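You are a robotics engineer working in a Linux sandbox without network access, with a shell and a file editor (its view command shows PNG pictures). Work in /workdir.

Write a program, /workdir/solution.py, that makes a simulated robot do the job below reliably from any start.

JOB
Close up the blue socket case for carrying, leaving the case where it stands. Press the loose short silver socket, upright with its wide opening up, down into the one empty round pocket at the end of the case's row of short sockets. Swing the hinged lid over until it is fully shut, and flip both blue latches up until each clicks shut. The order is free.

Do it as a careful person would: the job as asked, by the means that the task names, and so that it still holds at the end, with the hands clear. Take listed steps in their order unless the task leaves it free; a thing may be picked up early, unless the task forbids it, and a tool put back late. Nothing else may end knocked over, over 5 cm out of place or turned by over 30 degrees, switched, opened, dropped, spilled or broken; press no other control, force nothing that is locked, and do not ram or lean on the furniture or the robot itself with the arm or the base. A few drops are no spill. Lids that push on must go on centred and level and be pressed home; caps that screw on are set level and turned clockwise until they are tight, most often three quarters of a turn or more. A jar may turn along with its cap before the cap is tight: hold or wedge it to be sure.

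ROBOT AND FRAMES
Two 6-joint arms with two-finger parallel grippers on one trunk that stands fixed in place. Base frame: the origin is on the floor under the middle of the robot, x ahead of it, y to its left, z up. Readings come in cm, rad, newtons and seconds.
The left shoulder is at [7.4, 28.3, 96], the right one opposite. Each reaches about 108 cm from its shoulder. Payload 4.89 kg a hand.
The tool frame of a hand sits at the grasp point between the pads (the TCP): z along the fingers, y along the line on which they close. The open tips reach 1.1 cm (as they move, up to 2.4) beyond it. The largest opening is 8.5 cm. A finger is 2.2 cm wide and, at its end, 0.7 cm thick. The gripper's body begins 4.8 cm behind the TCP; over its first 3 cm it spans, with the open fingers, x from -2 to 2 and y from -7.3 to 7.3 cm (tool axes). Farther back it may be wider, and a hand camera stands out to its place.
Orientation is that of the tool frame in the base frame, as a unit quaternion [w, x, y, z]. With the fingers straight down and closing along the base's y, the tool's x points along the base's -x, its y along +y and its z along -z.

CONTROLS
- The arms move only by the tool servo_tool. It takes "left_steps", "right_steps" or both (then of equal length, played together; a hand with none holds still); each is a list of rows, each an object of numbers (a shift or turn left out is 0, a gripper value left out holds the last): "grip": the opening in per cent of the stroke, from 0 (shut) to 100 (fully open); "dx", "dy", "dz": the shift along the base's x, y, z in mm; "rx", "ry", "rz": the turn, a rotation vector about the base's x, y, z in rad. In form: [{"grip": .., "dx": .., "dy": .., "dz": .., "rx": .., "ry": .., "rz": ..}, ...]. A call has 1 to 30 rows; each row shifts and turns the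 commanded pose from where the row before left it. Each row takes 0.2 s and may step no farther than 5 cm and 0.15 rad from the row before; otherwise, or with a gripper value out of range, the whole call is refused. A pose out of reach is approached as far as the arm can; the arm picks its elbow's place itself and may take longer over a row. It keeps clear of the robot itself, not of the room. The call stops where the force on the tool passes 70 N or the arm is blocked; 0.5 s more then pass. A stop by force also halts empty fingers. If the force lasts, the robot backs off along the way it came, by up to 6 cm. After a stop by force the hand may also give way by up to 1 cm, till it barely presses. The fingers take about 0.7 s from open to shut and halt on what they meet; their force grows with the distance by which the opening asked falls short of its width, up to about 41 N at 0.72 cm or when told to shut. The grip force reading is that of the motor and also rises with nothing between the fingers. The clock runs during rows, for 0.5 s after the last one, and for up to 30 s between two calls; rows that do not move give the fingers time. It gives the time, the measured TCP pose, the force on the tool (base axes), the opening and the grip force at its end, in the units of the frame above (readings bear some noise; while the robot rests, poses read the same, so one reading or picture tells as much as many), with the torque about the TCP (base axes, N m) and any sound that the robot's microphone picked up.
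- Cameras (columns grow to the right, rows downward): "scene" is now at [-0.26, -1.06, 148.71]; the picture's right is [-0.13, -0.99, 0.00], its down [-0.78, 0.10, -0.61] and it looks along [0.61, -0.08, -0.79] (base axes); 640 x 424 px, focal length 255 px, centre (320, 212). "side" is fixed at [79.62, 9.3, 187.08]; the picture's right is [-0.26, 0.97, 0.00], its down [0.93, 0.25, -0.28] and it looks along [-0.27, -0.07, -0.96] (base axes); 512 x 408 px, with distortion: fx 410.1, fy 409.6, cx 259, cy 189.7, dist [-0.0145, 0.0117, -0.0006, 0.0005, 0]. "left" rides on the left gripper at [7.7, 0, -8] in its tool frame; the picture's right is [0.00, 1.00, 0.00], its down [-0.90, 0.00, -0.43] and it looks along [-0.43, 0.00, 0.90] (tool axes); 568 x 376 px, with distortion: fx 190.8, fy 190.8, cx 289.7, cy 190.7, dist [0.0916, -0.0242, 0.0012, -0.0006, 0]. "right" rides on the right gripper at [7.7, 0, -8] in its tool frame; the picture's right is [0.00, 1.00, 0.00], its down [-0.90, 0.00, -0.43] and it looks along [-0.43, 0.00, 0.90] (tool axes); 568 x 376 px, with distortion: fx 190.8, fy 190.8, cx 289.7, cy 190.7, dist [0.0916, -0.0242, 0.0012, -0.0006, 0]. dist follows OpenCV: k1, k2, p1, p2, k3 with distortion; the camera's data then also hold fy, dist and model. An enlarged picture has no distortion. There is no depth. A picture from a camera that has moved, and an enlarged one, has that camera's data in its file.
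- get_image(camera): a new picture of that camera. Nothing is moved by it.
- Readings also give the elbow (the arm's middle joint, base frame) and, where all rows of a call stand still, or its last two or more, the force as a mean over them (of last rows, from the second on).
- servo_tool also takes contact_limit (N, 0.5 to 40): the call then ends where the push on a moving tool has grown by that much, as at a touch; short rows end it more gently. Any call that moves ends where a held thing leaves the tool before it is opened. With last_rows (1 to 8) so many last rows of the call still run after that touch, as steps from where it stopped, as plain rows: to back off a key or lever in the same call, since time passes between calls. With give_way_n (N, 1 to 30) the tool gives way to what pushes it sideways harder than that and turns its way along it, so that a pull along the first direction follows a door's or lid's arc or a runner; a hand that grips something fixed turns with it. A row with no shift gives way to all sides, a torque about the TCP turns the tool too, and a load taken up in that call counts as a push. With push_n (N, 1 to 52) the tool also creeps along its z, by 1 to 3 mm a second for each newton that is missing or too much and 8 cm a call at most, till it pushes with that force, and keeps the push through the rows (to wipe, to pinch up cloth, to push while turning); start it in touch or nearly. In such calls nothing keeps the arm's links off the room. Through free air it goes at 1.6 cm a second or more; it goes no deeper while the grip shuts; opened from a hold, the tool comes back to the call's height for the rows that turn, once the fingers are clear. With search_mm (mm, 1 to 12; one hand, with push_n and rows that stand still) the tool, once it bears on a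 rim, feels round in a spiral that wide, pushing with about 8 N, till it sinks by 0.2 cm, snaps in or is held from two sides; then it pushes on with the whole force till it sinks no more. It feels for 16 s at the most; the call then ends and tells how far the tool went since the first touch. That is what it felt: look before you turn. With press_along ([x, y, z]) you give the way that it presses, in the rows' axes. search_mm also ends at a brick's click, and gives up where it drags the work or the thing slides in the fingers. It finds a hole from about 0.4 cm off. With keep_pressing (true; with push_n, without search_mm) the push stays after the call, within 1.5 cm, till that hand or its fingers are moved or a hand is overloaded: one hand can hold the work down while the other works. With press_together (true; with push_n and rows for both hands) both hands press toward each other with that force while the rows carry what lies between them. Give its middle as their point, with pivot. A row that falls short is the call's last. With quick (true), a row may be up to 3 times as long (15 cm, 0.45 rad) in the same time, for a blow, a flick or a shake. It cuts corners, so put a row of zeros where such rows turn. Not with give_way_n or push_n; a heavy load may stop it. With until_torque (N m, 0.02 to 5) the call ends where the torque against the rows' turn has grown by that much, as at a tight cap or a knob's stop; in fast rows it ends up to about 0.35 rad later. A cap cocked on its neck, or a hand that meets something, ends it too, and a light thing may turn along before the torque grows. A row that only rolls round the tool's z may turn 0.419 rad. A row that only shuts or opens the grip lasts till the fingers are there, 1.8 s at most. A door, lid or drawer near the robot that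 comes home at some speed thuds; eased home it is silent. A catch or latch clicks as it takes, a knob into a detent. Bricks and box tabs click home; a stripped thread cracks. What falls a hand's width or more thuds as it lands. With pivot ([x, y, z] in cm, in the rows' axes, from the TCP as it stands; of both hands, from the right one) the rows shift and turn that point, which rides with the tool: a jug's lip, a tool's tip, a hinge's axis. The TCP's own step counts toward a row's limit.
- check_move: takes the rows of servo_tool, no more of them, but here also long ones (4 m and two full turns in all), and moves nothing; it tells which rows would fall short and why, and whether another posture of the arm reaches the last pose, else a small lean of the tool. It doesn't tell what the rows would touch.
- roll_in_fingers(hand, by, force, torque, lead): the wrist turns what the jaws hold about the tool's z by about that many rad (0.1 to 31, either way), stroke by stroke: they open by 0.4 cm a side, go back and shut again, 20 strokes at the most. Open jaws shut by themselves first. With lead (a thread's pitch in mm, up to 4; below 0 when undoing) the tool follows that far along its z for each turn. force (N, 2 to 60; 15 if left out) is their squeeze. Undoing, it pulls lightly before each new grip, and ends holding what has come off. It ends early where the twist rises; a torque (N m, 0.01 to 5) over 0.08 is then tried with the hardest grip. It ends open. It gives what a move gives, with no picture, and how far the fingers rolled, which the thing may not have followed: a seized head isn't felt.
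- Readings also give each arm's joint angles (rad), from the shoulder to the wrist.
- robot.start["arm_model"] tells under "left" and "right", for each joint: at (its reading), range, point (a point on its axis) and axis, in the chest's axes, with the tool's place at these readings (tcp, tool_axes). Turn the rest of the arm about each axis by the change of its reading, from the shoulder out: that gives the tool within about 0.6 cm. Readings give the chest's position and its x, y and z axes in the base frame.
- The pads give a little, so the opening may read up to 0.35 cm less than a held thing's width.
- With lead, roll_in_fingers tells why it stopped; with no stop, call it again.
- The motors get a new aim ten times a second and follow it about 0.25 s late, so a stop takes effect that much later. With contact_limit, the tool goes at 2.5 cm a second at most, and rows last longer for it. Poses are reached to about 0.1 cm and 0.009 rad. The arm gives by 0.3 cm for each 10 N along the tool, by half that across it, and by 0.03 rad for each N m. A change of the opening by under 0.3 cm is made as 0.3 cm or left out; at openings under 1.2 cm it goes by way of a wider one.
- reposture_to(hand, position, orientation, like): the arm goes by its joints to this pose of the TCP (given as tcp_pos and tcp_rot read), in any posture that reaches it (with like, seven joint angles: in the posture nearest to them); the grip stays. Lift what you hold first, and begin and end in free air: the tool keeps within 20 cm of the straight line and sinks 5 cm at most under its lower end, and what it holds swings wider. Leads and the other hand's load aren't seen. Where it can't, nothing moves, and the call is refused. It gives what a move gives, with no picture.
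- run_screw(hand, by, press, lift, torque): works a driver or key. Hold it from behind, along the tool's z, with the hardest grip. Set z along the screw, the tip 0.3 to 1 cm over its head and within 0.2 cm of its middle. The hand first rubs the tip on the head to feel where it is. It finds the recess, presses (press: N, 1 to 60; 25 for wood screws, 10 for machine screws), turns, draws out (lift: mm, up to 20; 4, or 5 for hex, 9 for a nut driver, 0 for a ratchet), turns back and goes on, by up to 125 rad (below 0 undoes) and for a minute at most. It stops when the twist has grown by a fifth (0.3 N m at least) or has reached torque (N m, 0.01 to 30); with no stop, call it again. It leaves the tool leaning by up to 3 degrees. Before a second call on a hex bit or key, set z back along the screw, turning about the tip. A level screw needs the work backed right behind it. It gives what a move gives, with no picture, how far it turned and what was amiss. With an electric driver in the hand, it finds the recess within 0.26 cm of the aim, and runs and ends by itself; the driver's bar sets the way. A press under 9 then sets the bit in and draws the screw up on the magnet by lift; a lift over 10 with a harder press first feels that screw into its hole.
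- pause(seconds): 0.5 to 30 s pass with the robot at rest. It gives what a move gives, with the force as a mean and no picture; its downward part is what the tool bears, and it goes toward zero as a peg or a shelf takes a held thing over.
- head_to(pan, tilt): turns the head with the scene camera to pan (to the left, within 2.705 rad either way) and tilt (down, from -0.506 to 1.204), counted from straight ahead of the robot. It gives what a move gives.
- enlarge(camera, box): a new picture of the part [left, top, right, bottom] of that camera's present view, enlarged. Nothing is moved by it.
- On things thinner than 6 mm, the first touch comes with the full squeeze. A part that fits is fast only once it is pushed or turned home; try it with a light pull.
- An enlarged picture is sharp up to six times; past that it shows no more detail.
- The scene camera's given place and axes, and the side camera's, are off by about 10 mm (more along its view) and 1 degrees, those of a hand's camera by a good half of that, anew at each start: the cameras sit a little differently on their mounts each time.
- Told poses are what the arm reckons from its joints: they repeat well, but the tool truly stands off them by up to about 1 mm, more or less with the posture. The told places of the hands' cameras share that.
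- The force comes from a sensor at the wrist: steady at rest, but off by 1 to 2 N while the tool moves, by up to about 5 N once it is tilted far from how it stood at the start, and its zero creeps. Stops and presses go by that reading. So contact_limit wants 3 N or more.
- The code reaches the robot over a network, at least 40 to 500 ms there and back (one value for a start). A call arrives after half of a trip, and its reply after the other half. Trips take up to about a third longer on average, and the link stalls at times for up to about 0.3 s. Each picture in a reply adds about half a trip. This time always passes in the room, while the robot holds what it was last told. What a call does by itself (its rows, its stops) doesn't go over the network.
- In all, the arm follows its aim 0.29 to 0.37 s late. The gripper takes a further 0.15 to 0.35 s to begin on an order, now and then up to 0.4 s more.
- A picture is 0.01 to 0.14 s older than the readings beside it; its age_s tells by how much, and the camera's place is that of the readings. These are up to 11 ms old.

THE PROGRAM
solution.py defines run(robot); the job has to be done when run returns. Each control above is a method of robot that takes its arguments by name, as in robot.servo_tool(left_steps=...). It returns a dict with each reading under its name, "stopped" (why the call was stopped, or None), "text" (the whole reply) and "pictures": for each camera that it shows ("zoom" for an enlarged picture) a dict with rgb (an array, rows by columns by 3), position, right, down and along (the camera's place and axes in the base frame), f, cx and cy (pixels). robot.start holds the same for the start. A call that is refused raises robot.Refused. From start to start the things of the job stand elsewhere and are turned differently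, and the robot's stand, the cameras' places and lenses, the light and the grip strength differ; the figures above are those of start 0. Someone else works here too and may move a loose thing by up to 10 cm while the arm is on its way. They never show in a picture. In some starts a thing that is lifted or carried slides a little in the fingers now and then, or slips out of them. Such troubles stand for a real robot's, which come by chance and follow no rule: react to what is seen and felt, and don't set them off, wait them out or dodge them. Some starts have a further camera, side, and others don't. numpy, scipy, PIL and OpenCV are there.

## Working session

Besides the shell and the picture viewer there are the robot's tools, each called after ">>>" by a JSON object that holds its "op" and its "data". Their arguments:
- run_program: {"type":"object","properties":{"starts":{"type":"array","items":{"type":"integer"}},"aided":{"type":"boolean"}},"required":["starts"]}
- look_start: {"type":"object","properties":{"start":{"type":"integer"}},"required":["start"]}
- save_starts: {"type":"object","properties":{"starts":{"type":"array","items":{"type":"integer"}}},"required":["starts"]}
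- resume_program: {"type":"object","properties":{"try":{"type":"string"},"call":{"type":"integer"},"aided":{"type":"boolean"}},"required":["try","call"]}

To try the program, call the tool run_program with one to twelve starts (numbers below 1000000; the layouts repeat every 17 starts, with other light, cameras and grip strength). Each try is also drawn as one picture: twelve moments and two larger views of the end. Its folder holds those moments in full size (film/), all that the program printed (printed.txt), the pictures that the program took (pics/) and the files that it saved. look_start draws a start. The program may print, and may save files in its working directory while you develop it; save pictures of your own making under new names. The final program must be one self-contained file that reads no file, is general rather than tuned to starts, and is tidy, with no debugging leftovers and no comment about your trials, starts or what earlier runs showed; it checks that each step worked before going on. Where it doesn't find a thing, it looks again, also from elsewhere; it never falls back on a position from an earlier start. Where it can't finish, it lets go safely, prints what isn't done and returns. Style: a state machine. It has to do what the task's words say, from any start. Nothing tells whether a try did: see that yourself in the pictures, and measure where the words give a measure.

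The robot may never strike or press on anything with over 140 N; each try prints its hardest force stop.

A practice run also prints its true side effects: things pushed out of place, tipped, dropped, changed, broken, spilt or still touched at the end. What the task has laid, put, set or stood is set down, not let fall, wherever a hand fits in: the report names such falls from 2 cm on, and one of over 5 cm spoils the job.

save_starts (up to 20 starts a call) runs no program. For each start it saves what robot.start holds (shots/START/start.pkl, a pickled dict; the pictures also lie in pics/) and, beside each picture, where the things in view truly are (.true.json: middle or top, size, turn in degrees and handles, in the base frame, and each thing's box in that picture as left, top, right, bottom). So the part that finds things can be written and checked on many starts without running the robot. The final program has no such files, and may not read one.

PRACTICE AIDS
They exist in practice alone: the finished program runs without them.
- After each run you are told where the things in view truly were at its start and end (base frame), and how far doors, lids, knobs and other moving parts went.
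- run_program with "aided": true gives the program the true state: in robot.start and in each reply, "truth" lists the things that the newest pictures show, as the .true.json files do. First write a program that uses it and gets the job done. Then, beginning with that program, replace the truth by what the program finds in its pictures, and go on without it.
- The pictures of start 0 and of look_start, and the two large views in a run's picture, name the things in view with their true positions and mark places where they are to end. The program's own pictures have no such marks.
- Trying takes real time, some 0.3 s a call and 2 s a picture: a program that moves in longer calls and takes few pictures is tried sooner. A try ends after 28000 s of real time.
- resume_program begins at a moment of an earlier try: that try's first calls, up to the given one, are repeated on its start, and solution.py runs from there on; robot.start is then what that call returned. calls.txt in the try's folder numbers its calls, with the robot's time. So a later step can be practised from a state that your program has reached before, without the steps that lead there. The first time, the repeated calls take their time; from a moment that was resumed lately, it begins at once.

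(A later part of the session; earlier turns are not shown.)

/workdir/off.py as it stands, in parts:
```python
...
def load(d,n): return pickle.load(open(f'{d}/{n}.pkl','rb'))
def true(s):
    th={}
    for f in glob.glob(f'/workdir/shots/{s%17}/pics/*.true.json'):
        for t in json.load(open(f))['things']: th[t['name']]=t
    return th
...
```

```bash
cd /workdir && ls && ls runs && cat src/a_head.py src/b_view.py src/c_case.py
```

```text
cal.pkl
collect.py
kin.py
lib.py
mont.py
off.py
pics
pk.py
rect.py
runs
shots
solution.py
src
start0
summ.py
t1.py
t2.py
t3.py
t4.py
002_start0
003_start0
004_start0
005_start0
006_start0
007_start0
008_start0
008_start1
009_start0
010_start10
010_start13
010_start2
010_start3
010_start4
010_start5
010_start6
010_start7
010_start8
010_start9
"""Close up the socket case: seat the loose socket, ease the lid shut, flip both latches.

Lengths are in cm and angles in rad. The case frame has its origin on the bench under the
tray's middle, x toward the hinge, y to the left and z up.
"""
from dataclasses import dataclass, replace

import cv2
import numpy as np
from scipy.optimize import least_squares
from scipy.spatial.transform import Rotation

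X, Y, Z = np.eye(3)

# The hand.
FINGERS_DOWN = np.diag([-1.0, 1.0, -1.0])
STROKE = 8.5
FINGER_HALF_WIDTH = 1.1
CAMERA_PLACE = np.array([7.7, 0.0, -8.0])

# The case. Recesses are (x from, x to, y from, y to); in the lid, x runs out from the hinge.
CASE_HALF_SIZE = (8.5, 13.3)
TRAY_TOP = 2.6
TRAY_FLOOR = 2.45
HINGE = np.array([8.7, 0.0, 2.8])
LID_INSIDE, LID_LINING, LID_OUTSIDE = 0.2, 0.35, 2.8
POCKET = np.array([6.32, -10.72, 0.6])
POCKET_RADIUS = 1.43
LATCH_PIVOTS = {"right": np.array([-8.9, -9.0, 1.2]), "left": np.array([-8.9, 9.0, 1.2])}
TRAY_RECESSES = [(-7.0, -2.9, -11.87, -6.17), (-4.78, -2.95, -4.92, 11.82), (-7.25, -5.42, 6.42, 11.82)]
TRAY_SLOTS = [(-2.07, 4.28, y - 0.98, y + 0.98) for y in np.linspace(-11.07, 11.07, 10)]
LID_RECESSES = [(1.2, 5.25, -12.1, -8.8), (1.2, 5.2, -4.6, -3.1), (1.2, 5.2, 0.5, 2.45), (1.2, 2.45, 3.35, 11.65),
                (3.25, 5.2, 8.6, 11.7), (5.9, 7.75, -12.25, 11.9), (8.5, 10.05, -12.05, 2.85),
                (11.2, 13.0, -12.05, -4.85)]

# The socket.
SOCKET_RADIUS = 1.35
SOCKET_HEIGHT = 2.6
HEX_APOTHEM = 0.97


def turn(axis, angle=1.0):
    return Rotation.from_rotvec(np.asarray(axis, float) * angle).as_matrix()


def turn_between(first, second):
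    return Rotation.from_matrix(second @ first.T).as_rotvec()


def unit(vector):
    return vector / np.linalg.norm(vector, axis=-1, keepdims=True)


# ---------------------------------------------------------------- pictures

class View:
    """An undistorted picture with its camera; mount corrects the camera's told place and axes."""

    def __init__(self, picture, mount=np.zeros(6)):
        self.rgb = np.asarray(picture["rgb"], np.float32)
        self.focal = picture["f"]
        self.centre = np.array([picture["cx"], picture["cy"]]) - 0.5
        self.told_place = np.asarray(picture["position"], float)
        self.told_axes = np.array([picture["right"], picture["down"], picture["along"]], float).T
        self.grey = self.rgb.mean(axis=2)
        self.blue = self.rgb[..., 2] - 0.8 * self.rgb[..., 0]
        self.remount(mount)

    def remount(self, mount):
        self.place = self.told_place + self.told_axes @ mount[:3]
        self.axes = self.told_axes @ turn(mount[3:])

    def project(self, points):
        local = (points - self.place) @ self.axes
        return self.centre + self.focal * local[..., :2] / np.maximum(local[..., 2:], 1e-3)

    def sees(self, points, margin=2):
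        pixels = self.project(points)
        return np.all((pixels >= margin) & (pixels < np.array(self.grey.shape[::-1]) - margin), axis=-1)

    def sample(self, image, points):
        """The image's values at a two-dimensional array of points."""
        pixels = np.clip(self.project(points), -1e4, 1e4).astype(np.float32)
        return cv2.remap(image, pixels, None, cv2.INTER_LINEAR, borderMode=cv2.BORDER_REPLICATE)

    def smooth(self, image, point, blur):
        """The image blurred by a length that is given at a point of the scene."""
        return cv2.GaussianBlur(image, (0, 0), max(0.6, blur * self.focal / np.linalg.norm(point - self.place)))


def level_grid(middle, half_size, step, yaw=0.0):
    """The points of a level rectangle, rows along its x."""
    xs, ys = (np.arange(-round(half / step), round(half / step) + 1) * step for half in half_size)
    axes = turn(Z, yaw)
    return middle + xs[:, None, None] * axes[:, 0] + ys[None, :, None] * axes[:, 1]


def circle_edges(middle, radius, count):
    """Points and outward normals round a level circle."""
    angles = np.arange(count) * 2 * np.pi / count
    normals = np.stack([np.cos(angles), np.sin(angles), 0 * angles], axis=1)
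    return np.array([middle + radius * normals, normals])


def box_edges(box, height, step=0.5, corner=0.5):
    """Points and outward normals along the sides of a level rectangle."""
    x0, x1, y0, y1 = box
    xs, ys = (np.linspace(a + corner, b - corner, max(2, int((b - a) / step))) for a, b in ((x0, x1), (y0, y1)))
    pairs = [((x, y, height), normal) for x, normal in ((x0, -X), (x1, X)) for y in ys]
    pairs += [((x, y, height), normal) for y, normal in ((y0, -Y), (y1, Y)) for x in xs]
    return np.array(pairs).transpose(1, 0, 2)


def moved(edges, axes, origin):
    return np.array([edges[0] @ axes.T + origin, edges[1] @ axes.T])


class Trace:
    """The picture's edges nearest to a model's: where the image rises (or just changes) along each normal."""

    def __init__(self, view, image, edges, reach, signed=True):
        points, normals = edges
        offsets = np.linspace(-reach, reach, 41)
        profiles = view.sample(image, points[:, None] + offsets[:, None] * normals[:, None])
        slopes = np.gradient(profiles, offsets, axis=1)
        slopes = slopes if signed else np.abs(slopes)
        peak = np.clip(np.argmax(slopes * (1 - 0.5 * (offsets / reach) ** 2), axis=1), 1, 39)
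        before, at, after = (slopes[np.arange(len(points)), peak + k] for k in (-1, 0, 1))
        fraction = np.clip(0.5 * (before - after) / np.minimum(before - 2 * at + after, -1e-6), -1, 1)
        found = points + (offsets[peak] + fraction * reach / 20)[:, None] * normals
        self.view = view
        self.seen = view.sees(points - reach * normals) & view.sees(points + reach * normals)
        self.strength = at * self.seen
        self.weight = np.sqrt(np.clip(self.strength / max(np.percentile(self.strength, 80), 1e-6), 0, 1))
        self.pixels = view.project(found)
        along = unit(view.project(points + 0.01 * np.cross(normals, self.facing(normals))) - view.project(points) + 1e-12)
        self.across = along[:, ::-1] * [1, -1] * np.linalg.norm(points - view.place, axis=1)[:, None] / view.focal

    @staticmethod
    def facing(normals):
        """The normal of the plane that the edges lie in."""
        return np.linalg.svd(normals, full_matrices=False)[2][-1]

    def misses(self, edges):
        """How far each model point is seen from its edge, in cm."""
        return np.sum((self.view.project(edges[0]) - self.pixels) * self.across, axis=1)

    def support(self, edges, tolerance):
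        """The share of the model's points in view that lie on a clear edge."""
        good = (np.abs(self.misses(edges)) < tolerance) & (self.weight > 0.35)
        return good.sum() / max(self.seen.sum(), 0.4 * len(good))


def softened(misses, scale):
    """Residuals whose squares sum to a Cauchy loss."""
    return np.sign(misses) * np.sqrt(np.log1p((misses / scale) ** 2))


# ---------------------------------------------------------------- the case

TRAY_EDGES = np.concatenate([box_edges(box, TRAY_FLOOR) for box in TRAY_RECESSES + TRAY_SLOTS], axis=1)
POCKET_EDGES = circle_edges(np.array([*POCKET[:2], TRAY_FLOOR]), POCKET_RADIUS, 40)
LID_EDGES = np.concatenate([box_edges(box, -LID_LINING) for box in LID_RECESSES], axis=1)


@dataclass
class Case:
    origin: np.ndarray
    yaw: float
    lid: float = 0.0

    @property
    def axes(self):
        return turn(Z, self.yaw)

    @property
    def bench(self):
        return self.origin[2]

    def point(self, local):
        return self.origin + np.asarray(local, float) @ self.axes.T

    def local(self, point):
        return (point - self.origin) @ self.axes

    def tray_edges(self):
        return moved(np.concatenate([TRAY_EDGES, POCKET_EDGES], axis=1), self.axes, self.origin)

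    def lid_edges(self):
        return moved(LID_EDGES, self.axes @ turn(Y, self.lid - np.pi), self.point(HINGE))


def tray_pattern(step):
    """The tray's blueness from above, with a margin of bench on its three free sides."""
    fine = level_grid(np.zeros(3), np.add(CASE_HALF_SIZE, 1.6), step / 3)
    x, y = fine[..., 0], fine[..., 1]
    pattern = ((np.abs(x) < CASE_HALF_SIZE[0]) & (np.abs(y) < CASE_HALF_SIZE[1])).astype(np.float32)
    pattern[(x > CASE_HALF_SIZE[0]) & (np.abs(y) < CASE_HALF_SIZE[1])] = 0.8
    for x0, x1, y0, y1 in TRAY_RECESSES + TRAY_SLOTS:
        pattern[(x > x0) & (x < x1) & (y > y0) & (y < y1)] = 0.25
    pattern[(np.abs(x - POCKET[0]) < 1.1) & (np.abs(y) < 12.0)] = 0.45
    return cv2.GaussianBlur(pattern, (0, 0), 2.0)[::3, ::3]


def match_tray(view, middle, reach, benches, yaws, step):
    """The best (score, case) of the tray's pattern within reach of a point, over bench heights and yaws."""
    pattern = tray_pattern(step)
    image = view.smooth(view.blue, middle, 0.5 * step)
    best = (-1.0, None)
    for bench in benches:
        for yaw in yaws:
            grid = level_grid(np.array([*middle[:2], bench + TRAY_TOP]), np.add(CASE_HALF_SIZE, reach + 2), step, yaw)
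            flat = view.sample(image, grid)
            scores = cv2.matchTemplate(flat, pattern, cv2.TM_CCOEFF_NORMED)
            half = np.array(pattern.shape) // 2
            middles = grid[half[0]:half[0] + scores.shape[0], half[1]:half[1] + scores.shape[1]]
            scores[~view.sees(middles, 20)] = -1
            at = np.unravel_index(np.argmax(scores), scores.shape)
            if scores[at] > best[0]:
                best = (float(scores[at]), Case(middles[at] - TRAY_TOP * Z, yaw))
    return best


def match_lid(view, case):
    """The lid's angle at which its recesses are best seen as edges."""
    def contrast(angle):
        points, normals = replace(case, lid=angle).lid_edges()
        sides = view.sample(view.blue, points[:, None] + np.array([-0.25, 0.25])[:, None] * normals[:, None])
        return np.mean(np.tanh((sides[:, 1] - sides[:, 0]) / 20) * view.sees(points))
    return max(np.radians(np.arange(80, 183)), key=contrast)


def fit_case(views, case, mount, calibrate):
    """Fit the open case's edges in views of the hand camera; with calibrate, also its height and the mount.

    Gives the case, the mount and the shares of the tray's and the lid's edges that agree.
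    """
    leeway = np.array([5, 5, 5, 0.3, 0.3] + [0.6] * 3 + [0.01] * 3)
    free = np.arange(11) if calibrate else np.array([0, 1, 3, 4])
    first = np.array([*case.origin, case.yaw, case.lid, *mount])
    values = first.copy()

    def unpack(chosen):
        values[free] = chosen
        for view in views:
            view.remount(values[5:])
        return Case(values[:3].copy(), values[3], values[4])

    def residuals(chosen):
        trial = unpack(chosen)
        tray, lid = trial.tray_edges(), trial.lid_edges()
        parts = [trace.weight * softened(trace.misses(tray), reach / 5) for trace in tray_traces]
        parts += [0.3 * trace.weight * softened(trace.misses(lid), reach / 5) for trace in lid_traces]
        return np.concatenate(parts + [(values - first) / leeway])

    for reach in (0.9, 0.6, 0.4, 0.25, 0.2):
        case = unpack(values[free])
        images = [view.smooth(view.blue, case.origin, reach / 8) for view in views]
        tray_traces = [Trace(view, image, case.tray_edges(), reach) for view, image in zip(views, images)]
        lid_traces = [Trace(view, image, case.lid_edges(), reach) for view, image in zip(views, images)]
        case = unpack(least_squares(residuals, values[free], x_scale=leeway[free], max_nfev=15).x)
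    tray_support = min(trace.support(case.tray_edges(), 0.08) for trace in tray_traces)
    lid_support = max(trace.support(case.lid_edges(), 0.12) for trace in lid_traces)
    return case, values[5:].copy(), tray_support, lid_support
```

```bash
cd /workdir && cat lib.py collect.py | head -420; cat off.py t3.py t4.py pk.py
```

```text
import numpy as np, pickle, time
from scipy.spatial.transform import Rotation as Rot
DOWN=np.diag([-1.,1.,-1.])
def rz(a): return Rot.from_rotvec([0,0,a]).as_matrix()
def ry(a): return Rot.from_rotvec([0,a,0]).as_matrix()
def rx(a): return Rot.from_rotvec([a,0,0]).as_matrix()
class B:
    def __init__(s,robot):
        s.r=robot; s.last=dict(robot.start); s.n=0
    def upd(s,o):
        s.last.update(o); return o
    def pose(s,h):
        q=s.last[h+'_tcp_rot']; return np.array(s.last[h+'_tcp_pos']),Rot.from_quat([q[1],q[2],q[3],q[0]]).as_matrix()
    def rows(s,h,p,R=None,grip=None,step=4.0,turn=0.12):
        p0,R0=s.pose(h)
        if R is None: R=R0
        d=np.array(p,float)-p0; w=Rot.from_matrix(R@R0.T).as_rotvec()
        n=int(max(1,np.ceil(np.linalg.norm(d)/step),np.ceil(np.linalg.norm(w)/turn)))
        row=dict(dx=d[0]*10/n,dy=d[1]*10/n,dz=d[2]*10/n,rx=w[0]/n,ry=w[1]/n,rz=w[2]/n)
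        if grip is not None: row['grip']=grip
        return [dict(row) for _ in range(n)]
    def servo(s,h,rows,**k):
        o=s.upd(s.r.servo_tool(**{h+'_steps':rows},**k))
        print(h,'t',o['time_s'],o[h+'_tcp_pos'],o[h+'_tcp_rot'],'F',o[h+'_contact_force'],'T',o[h+'_wrist_torque'],'op',o[h+'_opening'],o[h+'_finger_force'],'stop',o['stopped'],list(o.get('pictures',{})),{a:b for a,b in o.items() if 'sound' in a})
        return o
    def go(s,h,p,R=None,grip=None,step=4.0,turn=0.12,**k):
        rows=s.rows(h,p,R,grip,step,turn)
        while rows:
            o=s.servo(h,rows[:30],**k); rows=rows[30:]
            if o['stopped']: break
        return o
    def snap(s,cam,name,box=None):
        o=s.upd(s.r.get_image(camera=cam) if box is None else s.r.enlarge(camera=cam,box=list(box)))
        pic=o['pictures'][cam if box is None else 'zoom']
        pickle.dump(dict(pic=pic,read={k:v for k,v in s.last.items() if k not in('pictures','arm_model')}),open(name+'.pkl','wb'))
        return pic
def truth(robot): return {t['name']:t for t in robot.start['truth']}
def show(o,names=('19 mm socket','socket case','socket case lid','left case latch','right case latch')):
    for t in o.get('truth',[]):
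        if t['name'] in names: print('   T',{k:v for k,v in t.items() if k in('name','centre','yaw','tilt','now','pivot','size')})
def extra(o):
    ks=('time_s','left_','right_','chest','head','left j','right j')
    for l in o['text'].split('\n'):
        if not l.startswith(ks): print('   >>',l)
_sv=B.servo
def _servo(s,h,rows,**k):
    o=_sv(s,h,rows,**k); extra(o); return o
B.servo=_servo
def look_at(b,p,size,name,cam='scene'):
    c=b.snap(cam,name+'w')
    d=np.array(p)-c['position']; z=d@c['along']; u=c['cx']+c['f']*(d@c['right'])/z; v=c['cy']+c['f']*(d@c['down'])/z; r=c['f']*size/2/z
    pic=b.snap(cam,name,[int(u-r),int(v-r*.66),int(u+r),int(v+r*.66)]); show(b.last); return pic
def path_rows(p0,R0,poses):
    rows=[]
    for p,R in poses:
        d=np.array(p)-p0; w=Rot.from_matrix(R@R0.T).as_rotvec()
        n=int(max(1,np.ceil(np.linalg.norm(d)/4.5),np.ceil(np.linalg.norm(w)/.14)))
        rows+=[dict(dx=d[0]*10/n,dy=d[1]*10/n,dz=d[2]*10/n,rx=w[0]/n,ry=w[1]/n,rz=w[2]/n)]*n
        p0,R0=np.array(p),R
    return rows
def ang(o): return {t['name'][-5:]+t['name'][0]:t.get('now',(t.get('centre'),t.get('yaw'),t.get('tilt'))) for t in o['truth'] if 'case' in t['name']}
CAM=np.array([7.7,0,-8.])
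def view_pose(target,dist,R,lead=0.14):
    d=R@np.array([-np.sin(lead),0,np.cos(lead)])
    return np.array(target)-dist*d-R@CAM
def zoom(b,h,pts,name):
    p,R=b.pose(h); c=p+R@CAM; M=R@np.array([[0,1,0],[-.9025,0,-.4307],[-.4307,0,.9025]]).T
    q=(np.array(pts)-c)@M; uv=q[:,:2]/q[:,2:]*190.8+[289.7,190.7]
    lo=np.maximum(uv.min(0),0); hi=np.minimum(uv.max(0),[568,376])
    return b.snap(h,name,[int(lo[0]),int(lo[1]),int(hi[0]),int(hi[1])])
def cube(p,r): return [np.array(p)+[x,y,0] for x in(-r,r) for y in(-r,r)]
def ext(w): return 2.38-(5.715-np.sqrt(5.715**2-max(w/2-0.5,0)**2))
def fork(H,th,w,side,d,r0=12.5):
    a=np.interp(th,[0,60,110],[0,0,.1]); bb=np.interp(th,[10,60,110],[1,.5,.45])
    t=np.radians(th); r=np.array([-np.cos(t),0,np.sin(t)]); n=np.array([np.sin(t),0,np.cos(t)])
    z=np.array([a,1,-bb]); z/=np.linalg.norm(z); y=n-(n@z)*z; y/=np.linalg.norm(y)
    R=np.array([np.cross(-y,z),-y,z]).T
    edge=H+r0*r+n*(3.0 if side>0 else 0.2)
    return edge-(ext(w)-d)*z-side*w/2*y,R
def tr(b,cam='side'):
    return {t['name']:t for t in b.upd(b.r.get_image(camera=cam))['truth']}
import numpy as np, pickle, time
from scipy.spatial.transform import Rotation as Rot
DOWN=np.diag([-1.,1.,-1.])
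def rz(a): return Rot.from_rotvec([0,0,a]).as_matrix()
def ry(a): return Rot.from_rotvec([0,a,0]).as_matrix()
def rx(a): return Rot.from_rotvec([a,0,0]).as_matrix()
class B:
    def __init__(s,robot):
        s.r=robot; s.last=dict(robot.start); s.n=0
    def upd(s,o):
        s.last.update(o); return o
    def pose(s,h):
        q=s.last[h+'_tcp_rot']; return np.array(s.last[h+'_tcp_pos']),Rot.from_quat([q[1],q[2],q[3],q[0]]).as_matrix()
    def rows(s,h,p,R=None,grip=None,step=4.0,turn=0.12):
        p0,R0=s.pose(h)
        if R is None: R=R0
        d=np.array(p,float)-p0; w=Rot.from_matrix(R@R0.T).as_rotvec()
        n=int(max(1,np.ceil(np.linalg.norm(d)/step),np.ceil(np.linalg.norm(w)/turn)))
        row=dict(dx=d[0]*10/n,dy=d[1]*10/n,dz=d[2]*10/n,rx=w[0]/n,ry=w[1]/n,rz=w[2]/n)
        if grip is not None: row['grip']=grip
        return [dict(row) for _ in range(n)]
    def servo(s,h,rows,**k):
        o=s.upd(s.r.servo_tool(**{h+'_steps':rows},**k))
        print(h,'t',o['time_s'],o[h+'_tcp_pos'],o[h+'_tcp_rot'],'F',o[h+'_contact_force'],'T',o[h+'_wrist_torque'],'op',o[h+'_opening'],o[h+'_finger_force'],'stop',o['stopped'],list(o.get('pictures',{})),{a:b for a,b in o.items() if 'sound' in a})
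        return o
    def go(s,h,p,R=None,grip=None,step=4.0,turn=0.12,**k):
        rows=s.rows(h,p,R,grip,step,turn)
        while rows:
            o=s.servo(h,rows[:30],**k); rows=rows[30:]
            if o['stopped']: break
        return o
    def snap(s,cam,name,box=None):
        o=s.upd(s.r.get_image(camera=cam) if box is None else s.r.enlarge(camera=cam,box=list(box)))
        pic=o['pictures'][cam if box is None else 'zoom']
        pickle.dump(dict(pic=pic,read={k:v for k,v in s.last.items() if k not in('pictures','arm_model')}),open(name+'.pkl','wb'))
        return pic
def truth(robot): return {t['name']:t for t in robot.start['truth']}
def show(o,names=('19 mm socket','socket case','socket case lid','left case latch','right case latch')):
    for t in o.get('truth',[]):
        if t['name'] in names: print('   T',{k:v for k,v in t.items() if k in('name','centre','yaw','tilt','now','pivot','size')})
def extra(o):
    ks=('time_s','left_','right_','chest','head','left j','right j')
    for l in o['text'].split('\n'):
        if not l.startswith(ks): print('   >>',l)
_sv=B.servo
def _servo(s,h,rows,**k):
    o=_sv(s,h,rows,**k); extra(o); return o
B.servo=_servo
def look_at(b,p,size,name,cam='scene'):
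    c=b.snap(cam,name+'w')
    d=np.array(p)-c['position']; z=d@c['along']; u=c['cx']+c['f']*(d@c['right'])/z; v=c['cy']+c['f']*(d@c['down'])/z; r=c['f']*size/2/z
    pic=b.snap(cam,name,[int(u-r),int(v-r*.66),int(u+r),int(v+r*.66)]); show(b.last); return pic
def path_rows(p0,R0,poses):
    rows=[]
    for p,R in poses:
        d=np.array(p)-p0; w=Rot.from_matrix(R@R0.T).as_rotvec()
        n=int(max(1,np.ceil(np.linalg.norm(d)/4.5),np.ceil(np.linalg.norm(w)/.14)))
        rows+=[dict(dx=d[0]*10/n,dy=d[1]*10/n,dz=d[2]*10/n,rx=w[0]/n,ry=w[1]/n,rz=w[2]/n)]*n
        p0,R0=np.array(p),R
    return rows
def ang(o): return {t['name'][-5:]+t['name'][0]:t.get('now',(t.get('centre'),t.get('yaw'),t.get('tilt'))) for t in o['truth'] if 'case' in t['name']}
CAM=np.array([7.7,0,-8.])
def view_pose(target,dist,R,lead=0.14):
    d=R@np.array([-np.sin(lead),0,np.cos(lead)])
    return np.array(target)-dist*d-R@CAM
def zoom(b,h,pts,name):
    p,R=b.pose(h); c=p+R@CAM; M=R@np.array([[0,1,0],[-.9025,0,-.4307],[-.4307,0,.9025]]).T
    q=(np.array(pts)-c)@M; uv=q[:,:2]/q[:,2:]*190.8+[289.7,190.7]
    lo=np.maximum(uv.min(0),0); hi=np.minimum(uv.max(0),[568,376])
    return b.snap(h,name,[int(lo[0]),int(lo[1]),int(hi[0]),int(hi[1])])
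def cube(p,r): return [np.array(p)+[x,y,0] for x in(-r,r) for y in(-r,r)]
def ext(w): return 2.38-(5.715-np.sqrt(5.715**2-max(w/2-0.5,0)**2))
def fork(H,th,w,side,d,r0=12.5):
    a=np.interp(th,[0,60,110],[0,0,.1]); bb=np.interp(th,[10,60,110],[1,.5,.45])
    t=np.radians(th); r=np.array([-np.cos(t),0,np.sin(t)]); n=np.array([np.sin(t),0,np.cos(t)])
    z=np.array([a,1,-bb]); z/=np.linalg.norm(z); y=n-(n@z)*z; y/=np.linalg.norm(y)
    R=np.array([np.cross(-y,z),-y,z]).T
    edge=H+r0*r+n*(3.0 if side>0 else 0.2)
    return edge-(ext(w)-d)*z-side*w/2*y,R
def tr(b,cam='side'):
    return {t['name']:t for t in b.upd(b.r.get_image(camera=cam))['truth']}
import sys
def run(robot):
    sys.stdout=open('log.txt','w',buffering=1)
    run2(robot); robot.head_to(pan=2.0,tilt=-0.4); robot.get_image(camera='scene')
def run2(robot):
    b=B(robot); T=truth(robot); h='right'
    P=np.array(T['19 mm socket pocket']['top']); O=P-[70.6,2.4,78.6]
    S=np.array(T['19 mm socket']['centre']) if '19 mm socket' in T else O+[80,-20,79.3]
    b.go('left',[45,42,120],DOWN)
    C=O+[66,13,80.6]
    box=[O+[x,y,80.6] for x in(51,74) for y in(-2,28)]
    for k,(yaw,tilt) in enumerate(((0,0.1),(0.9,0.35),(-0.6,0.05))):
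        R=rz(yaw)@ry(-tilt)@DOWN
        b.go(h,view_pose(C,27,R),R); b.servo(h,[{}]); b.snap(h,'cw%d'%k); zoom(b,h,box+([O+[88,y,90] for y in(-1,27)] if k==1 else []),'cz%d'%k)
    R=ry(-0.15)@DOWN
    b.go(h,view_pose(O+[78,-20,78],34,R),R); b.snap(h,'sw'); b.snap(h,'sz',[140,20,440,220]); show(b.last,['19 mm socket'])
    S=np.array(truth_of(b,S))
    far=np.hypot(S[0]-6,S[1]+42); tilt=float(np.arcsin(np.clip((far-87)/22,0,.55))); yaw=np.arctan2(S[1]+42,S[0]-6)*(tilt>0)
    R=rz(yaw)@ry(-tilt)@DOWN
    for it in range(3):
        b.go(h,S+[0,0,1.3]-8*R[:,2],R,grip=62); b.servo(h,[{}]); zoom(b,h,cube(S,5),'sc%d'%it); show(b.last,['19 mm socket'])
        S2=np.array(truth_of(b,S)); mv=np.linalg.norm(S2-S); S=S2
        if mv<.3: break
    G=S+[0,0,0.1]-2.36*R[:,2]
    b.go(h,G-3*R[:,2],R); b.go(h,G,R,step=1.5); b.servo(h,[dict(grip=0)]); zoom(b,h,cube(S+[0,0,1],2.5),'h0'); show(b.last,['19 mm socket'])
    off=G-S
    for k,q in enumerate((S+[0,0,1.3],np.array([P[0],P[1]-6,80.6]),np.array([P[0],P[1]-6,82.8]),np.array([P[0],P[1],82.8]))):
        o=b.go(h,q+off,R,step=1.5)
        if k in(0,1,3) or o['stopped']:
            zoom(b,h,cube(b.pose(h)[0]-off,3.5),'h%d'%(k+1)); show(b.last,['19 mm socket']); print('want',q)
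        if o['stopped'] or o['right_opening']<2:
            print('LOST'); b.go(h,b.pose(h)[0]+[0,0,10],R,grip=100); b.snap(h,'lost'); show(b.last,['19 mm socket']); return
    b.go(h,P+[0,0,2.7]+off,R,contact_limit=6); b.servo(h,[dict(grip=42)]); b.go(h,P+[0,0,12],R); zoom(b,h,cube(P,5),'seat'); show(b.last,['19 mm socket'])
    H=O+[72.9,-0.2,80.8]
    def sweep(ps,**k):
        rows=path_rows(*b.pose(h),ps)
        while rows: o=b.servo(h,rows[:30],**k); rows=rows[30:]
    p,R=fork(H,151,5.5,1,2.5); b.go(h,p+[-4,-6,8],R,grip=5.5/.085); b.go(h,p+[0,-5,0],R); b.go(h,p,R,contact_limit=4)
    sweep([fork(H,t,5.5,1,2.5) for t in np.linspace(150,104,14)]); b.servo(h,[dict(grip=3.7/.085)])
    sweep([fork(H,t,3.7,-1,2.2) for t in np.linspace(95,65,10)]); print('lid',tr(b)['socket case lid']['now']); b.servo(h,[dict(grip=7/.085)])
    sweep([fork(H,t,7,-1,np.interp(t,[7,50],[1.1,2.2])) for t in np.linspace(55,7,16)]); print('lid',tr(b)['socket case lid']['now'])
    p,R=fork(H,0,7,-1,0)
    b.go(h,p+[0,.8,.5],R); sweep([(p+[0,dl,-0.32+dl],R) for dl in np.linspace(0.75,-0.3,28)]); print(ang(robot.get_image(camera='side')))
    b.go(h,p+[0,-8,4],R); R=ry(-.1)@DOWN; b.go(h,p+[0,-8,14],R,grip=100); b.go(h,view_pose(O+[60,13,82],27,R),R); zoom(b,h,box,'shut')
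def truth_of(b,S):
    for t in b.last['truth']:
        if t['name']=='19 mm socket': return t['centre']
    return S
import pickle,glob,json,time,sys,re
exec(''.join(open(f).read() for f in sorted(glob.glob('/workdir/src/[a-d]_*.py'))))
np.set_printoptions(precision=2,suppress=True,linewidth=170)
def load(d,n): return pickle.load(open(f'{d}/{n}.pkl','rb'))
def true(s):
    th={}
    for f in glob.glob(f'/workdir/shots/{s%17}/pics/*.true.json'):
        for t in json.load(open(f))['things']: th[t['name']]=t
    return th
RUNS=[(s,f'/workdir/runs/008_start{s}') for s in (0,1)]+[(s,f'/workdir/runs/010_start{s}') for s in (2,3,4,5,6,7,8,9,10,13)]
from off import *
for s in range(17):
    O=np.array(true(s)['19 mm socket pocket']['top'])-[6.4,-10.7,.6]
    v=View(pickle.load(open(f'shots/{s}/start.pkl','rb'))['pictures']['scene']); t=time.time()
    sc,c=match_tray(v,np.array([75,0,78.]),40,np.arange(66,95,4),np.radians(np.arange(-40,41,8)),0.6)
    print(s,round(sc,2),c.origin-O,round(c.yaw,2),round(time.time()-t,1))
out={}
for s,d in RUNS:
    O=np.array(true(s)['19 mm socket pocket']['top'])-[6.4,-10.7,.6]; t=time.time()
    vs=[View(load(d,'cz%d'%k)['pic']) for k in range(3)]
    sc,c=match_tray(vs[0],O+[2,2,0],6,78+np.arange(-5,6,1.),np.radians(np.arange(-8,9,2)),0.25)
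    c.lid=match_lid(vs[1],c); l0=c.lid
    c2,m,a,b=fit_case(vs,c,np.zeros(6),True)
    print(s,round(sc,2),c.origin-O,round(np.degrees(l0)),'|',c2.origin-O,np.degrees([c2.yaw,c2.lid]),m[:3],np.degrees(m[3:]),round(a,2),round(b,2),round(time.time()-t,1))
    out[s]=(c2.origin,c2.yaw,c2.lid,m)
pickle.dump(out,open('cal.pkl','wb'))
from off import *
cal=pickle.load(open('cal.pkl','rb'))
boxes=np.array(TRAY_RECESSES+TRAY_SLOTS); pk=np.array([*POCKET[:2],POCKET_RADIUS]); lb=np.array(LID_RECESSES)
def edges(bs,h):
    E=[box_edges(b,h) for b in bs]; ids=[]
    for i,e in enumerate(E): ids+=[i*4+(0 if n[0]<-.5 else 1 if n[0]>.5 else 2 if n[1]<-.5 else 3) for n in e[1]]
    return np.concatenate(E,axis=1),np.array(ids)
V=[]
for s,d in RUNS:
    o,yaw,lid,m=cal[s]
    for k in range(3): V.append([View(load(d,'cz%d'%k)['pic'],m),Case(o,yaw,np.radians(146.3)),m.copy(),k])
for it in range(6):
    E,ids=edges(boxes,TRAY_FLOOR); C=circle_edges(np.array([pk[0],pk[1],TRAY_FLOOR]),pk[2],40); L,lids=edges(lb,-LID_LINING)
    A=[];Cc=[];Lc=[];mm=[]
    for v in V:
        view,case,m,k=v; e=moved(E,case.axes,case.origin); im=view.smooth(view.blue,case.origin,.025)
        t=Trace(view,im,e,.25)
        def res(x): view.remount(x); return t.weight*t.misses(e)
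        v[2]=least_squares(res,m,loss='cauchy',f_scale=.03,x_scale=[1,1,1,.03,.03,.03]).x; view.remount(v[2])
        def off(ed,t):
            a=t.misses(ed); b=t.misses(np.array([ed[0]+.01*ed[1],ed[1]])); return np.where(t.weight>.5,-a/((b-a)/.01),np.nan)
        A.append(off(e,t)); c=moved(C,case.axes,case.origin); Cc.append(off(c,Trace(view,im,c,.25)))
        if k==1:
            l=moved(L,case.axes@turn(Y,np.radians(147.7)-np.pi),case.point(HINGE)); Lc.append(off(l,Trace(view,im,l,.4)))
    A=np.array(A); o=np.array([np.nanmedian(A[:,ids==i]) for i in range(ids.max()+1)]).reshape(-1,4); sd=np.array([np.nanmedian(np.abs(A[:,ids==i]-np.nanmedian(A[:,ids==i]))) for i in range(ids.max()+1)]).reshape(-1,4)
    boxes+=o*[-1,1,-1,1]
    co=np.nanmedian(Cc,axis=0); pk+=np.linalg.lstsq(np.c_[C[1][:,:2],np.ones(40)],co,rcond=None)[0]
    Lc=np.array(Lc); lb+=np.nan_to_num(np.array([np.nanmedian(Lc[:,lids==i]) for i in range(lids.max()+1)]).reshape(-1,4))*[-1,1,-1,1]
print(np.c_[boxes,sd*10]); print(pk,co); print(lb); print(np.nanmedian(np.abs(A)))
print([np.linalg.lstsq(np.c_[C[1][:,:2],np.ones(40)][~np.isnan(c)],c[~np.isnan(c)],rcond=None)[0].round(2).tolist() for c in Cc[:12]])
import sys,pickle
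from PIL import Image
out=sys.argv[1]; cols=int(sys.argv[2]); d=sys.argv[3]; ims=[Image.fromarray(pickle.load(open(f'{d}/{f}.pkl','rb'))['pic']['rgb']) for f in sys.argv[4:]]
w=max(i.width for i in ims); h=max(i.height for i in ims)
W=Image.new('RGB',(w*cols,h*((len(ims)+cols-1)//cols)))
for j,im in enumerate(ims): W.paste(im,((j%cols)*w,(j//cols)*h))
W.save(out)
```

```bash
cd /workdir && cat kin.py; python3 - <<'E'
import json,glob
for f in glob.glob('shots/0/pics/*.true.json')[:1]:
    d=json.load(open(f))
    for t in d['things']: print(t)
E
python3 pk.py pics/m1.png 3 runs/010_start5 cz0 cz1 sz sc0 h0 h1 h4 seat shut; ls runs/010_start5 runs/010_start4
```

```text
import numpy as np,pickle
from scipy.spatial.transform import Rotation as Rot
from lib import rx,ry,rz,DOWN
AM=pickle.load(open('/workdir/shots/0/start.pkl','rb'))['arm_model']
J=[0,1,3,4,5,6]
def fk(h,q):
    m=AM[h]; R=np.eye(3); t=np.array([0,0,96.]); P=[];A=[]
    for j,a in zip(J,q):
        p=np.array(m['point'][j]); ax=np.array(m['axis'][j]); ax=ax/np.linalg.norm(ax)
        P.append(R@p+t); A.append(R@ax)
        Q=Rot.from_rotvec(ax*(a-m['at'][j])).as_matrix()
        t=t+R@(p-Q@p); R=R@Q
    return R@m['tcp']+t,R@np.array(m['tool_axes']).T,np.array(P),np.array(A)
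def q0(h): return np.array(AM[h]['at'])[J]
def ik(h,p,R,q):
    q=q.copy(); rg=np.array(AM[h]['range'])[J]
    for i in range(80):
        a,B,P,A=fk(h,q); e=np.r_[p-a,20*Rot.from_matrix(R@B.T).as_rotvec()]
        if np.linalg.norm(e)<.01: break
        Jm=np.vstack([np.cross(A,a-P).T,20*A.T])
        d=np.linalg.solve(Jm.T@Jm+1*np.eye(6),Jm.T@e); d*=min(1,.2/np.abs(d).max())
        q=np.clip(q+d,rg[:,0],rg[:,1])
    return q,np.linalg.norm(e)
def glide(h,q,p,R,n=8):
    a,B,_,_=fk(h,q); w=Rot.from_matrix(R@B.T).as_rotvec()
    for k in range(1,n+1): q,e=ik(h,a+(p-a)*k/n,Rot.from_rotvec(w*k/n).as_matrix()@B,q)
    return q,e
{'name': '19 mm socket', 'centre': [73.7, -32.2, 79.3], 'size': [2.7, 2.7, 2.6], 'yaw': -90.0, 'tilt': 0, 'foot_top_z': [78.0, 80.6], 'box': [104, 238, 117, 249]}
{'name': '19 mm socket pocket', 'top': [70.6, 2.4, 78.6], 'size': [2.9, 2.9], 'yaw': -47.0}
{'name': 'socket case lid', 'centre': [81.3, 13.2, 84.0], 'handles': [[87.9, 13.4, 88.4]], 'moves': 'turns', 'axis': [-0.01, 1.0, 0.0], 'pivot': [72.9, 13.2, 80.8], 'now': 147.7, 'shut_open': [0.0, 181.0], 'box': [208, 276, 329, 370]}
{'name': 'left case latch', 'centre': [53.4, 22.0, 79.4], 'handles': [[52.2, 22.0, 79.5]], 'moves': 'turns', 'axis': [0.01, -1.0, 0.0], 'pivot': [55.2, 22.0, 79.2], 'now': 80.8, 'shut_open': [0.0, 85.0], 'box': [321, 217, 334, 233]}
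{'name': 'right case latch', 'centre': [53.5, 4.0, 79.4], 'handles': [[52.4, 4.0, 79.5]], 'moves': 'turns', 'axis': [0.01, -1.0, 0.0], 'pivot': [55.4, 4.0, 79.2], 'now': 80.8, 'shut_open': [0.0, 85.0], 'box': [256, 201, 269, 216]}
runs/010_start4:
calls.txt
cw0.pkl
cw1.pkl
cw2.pkl
cz0.pkl
cz1.pkl
cz2.pkl
film
film.png
h0.pkl
h1.pkl
h2.pkl
log.txt
lost.pkl
pics
printed.txt
sc0.pkl
solution.py
sw.pkl
sz.pkl

runs/010_start5:
calls.txt
cw0.pkl
cw1.pkl
cw2.pkl
cz0.pkl
cz1.pkl
cz2.pkl
film
film.png
h0.pkl
h1.pkl
h2.pkl
h4.pkl
log.txt
pics
printed.txt
sc0.pkl
seat.pkl
shut.pkl
solution.py
sw.pkl
sz.pkl
```

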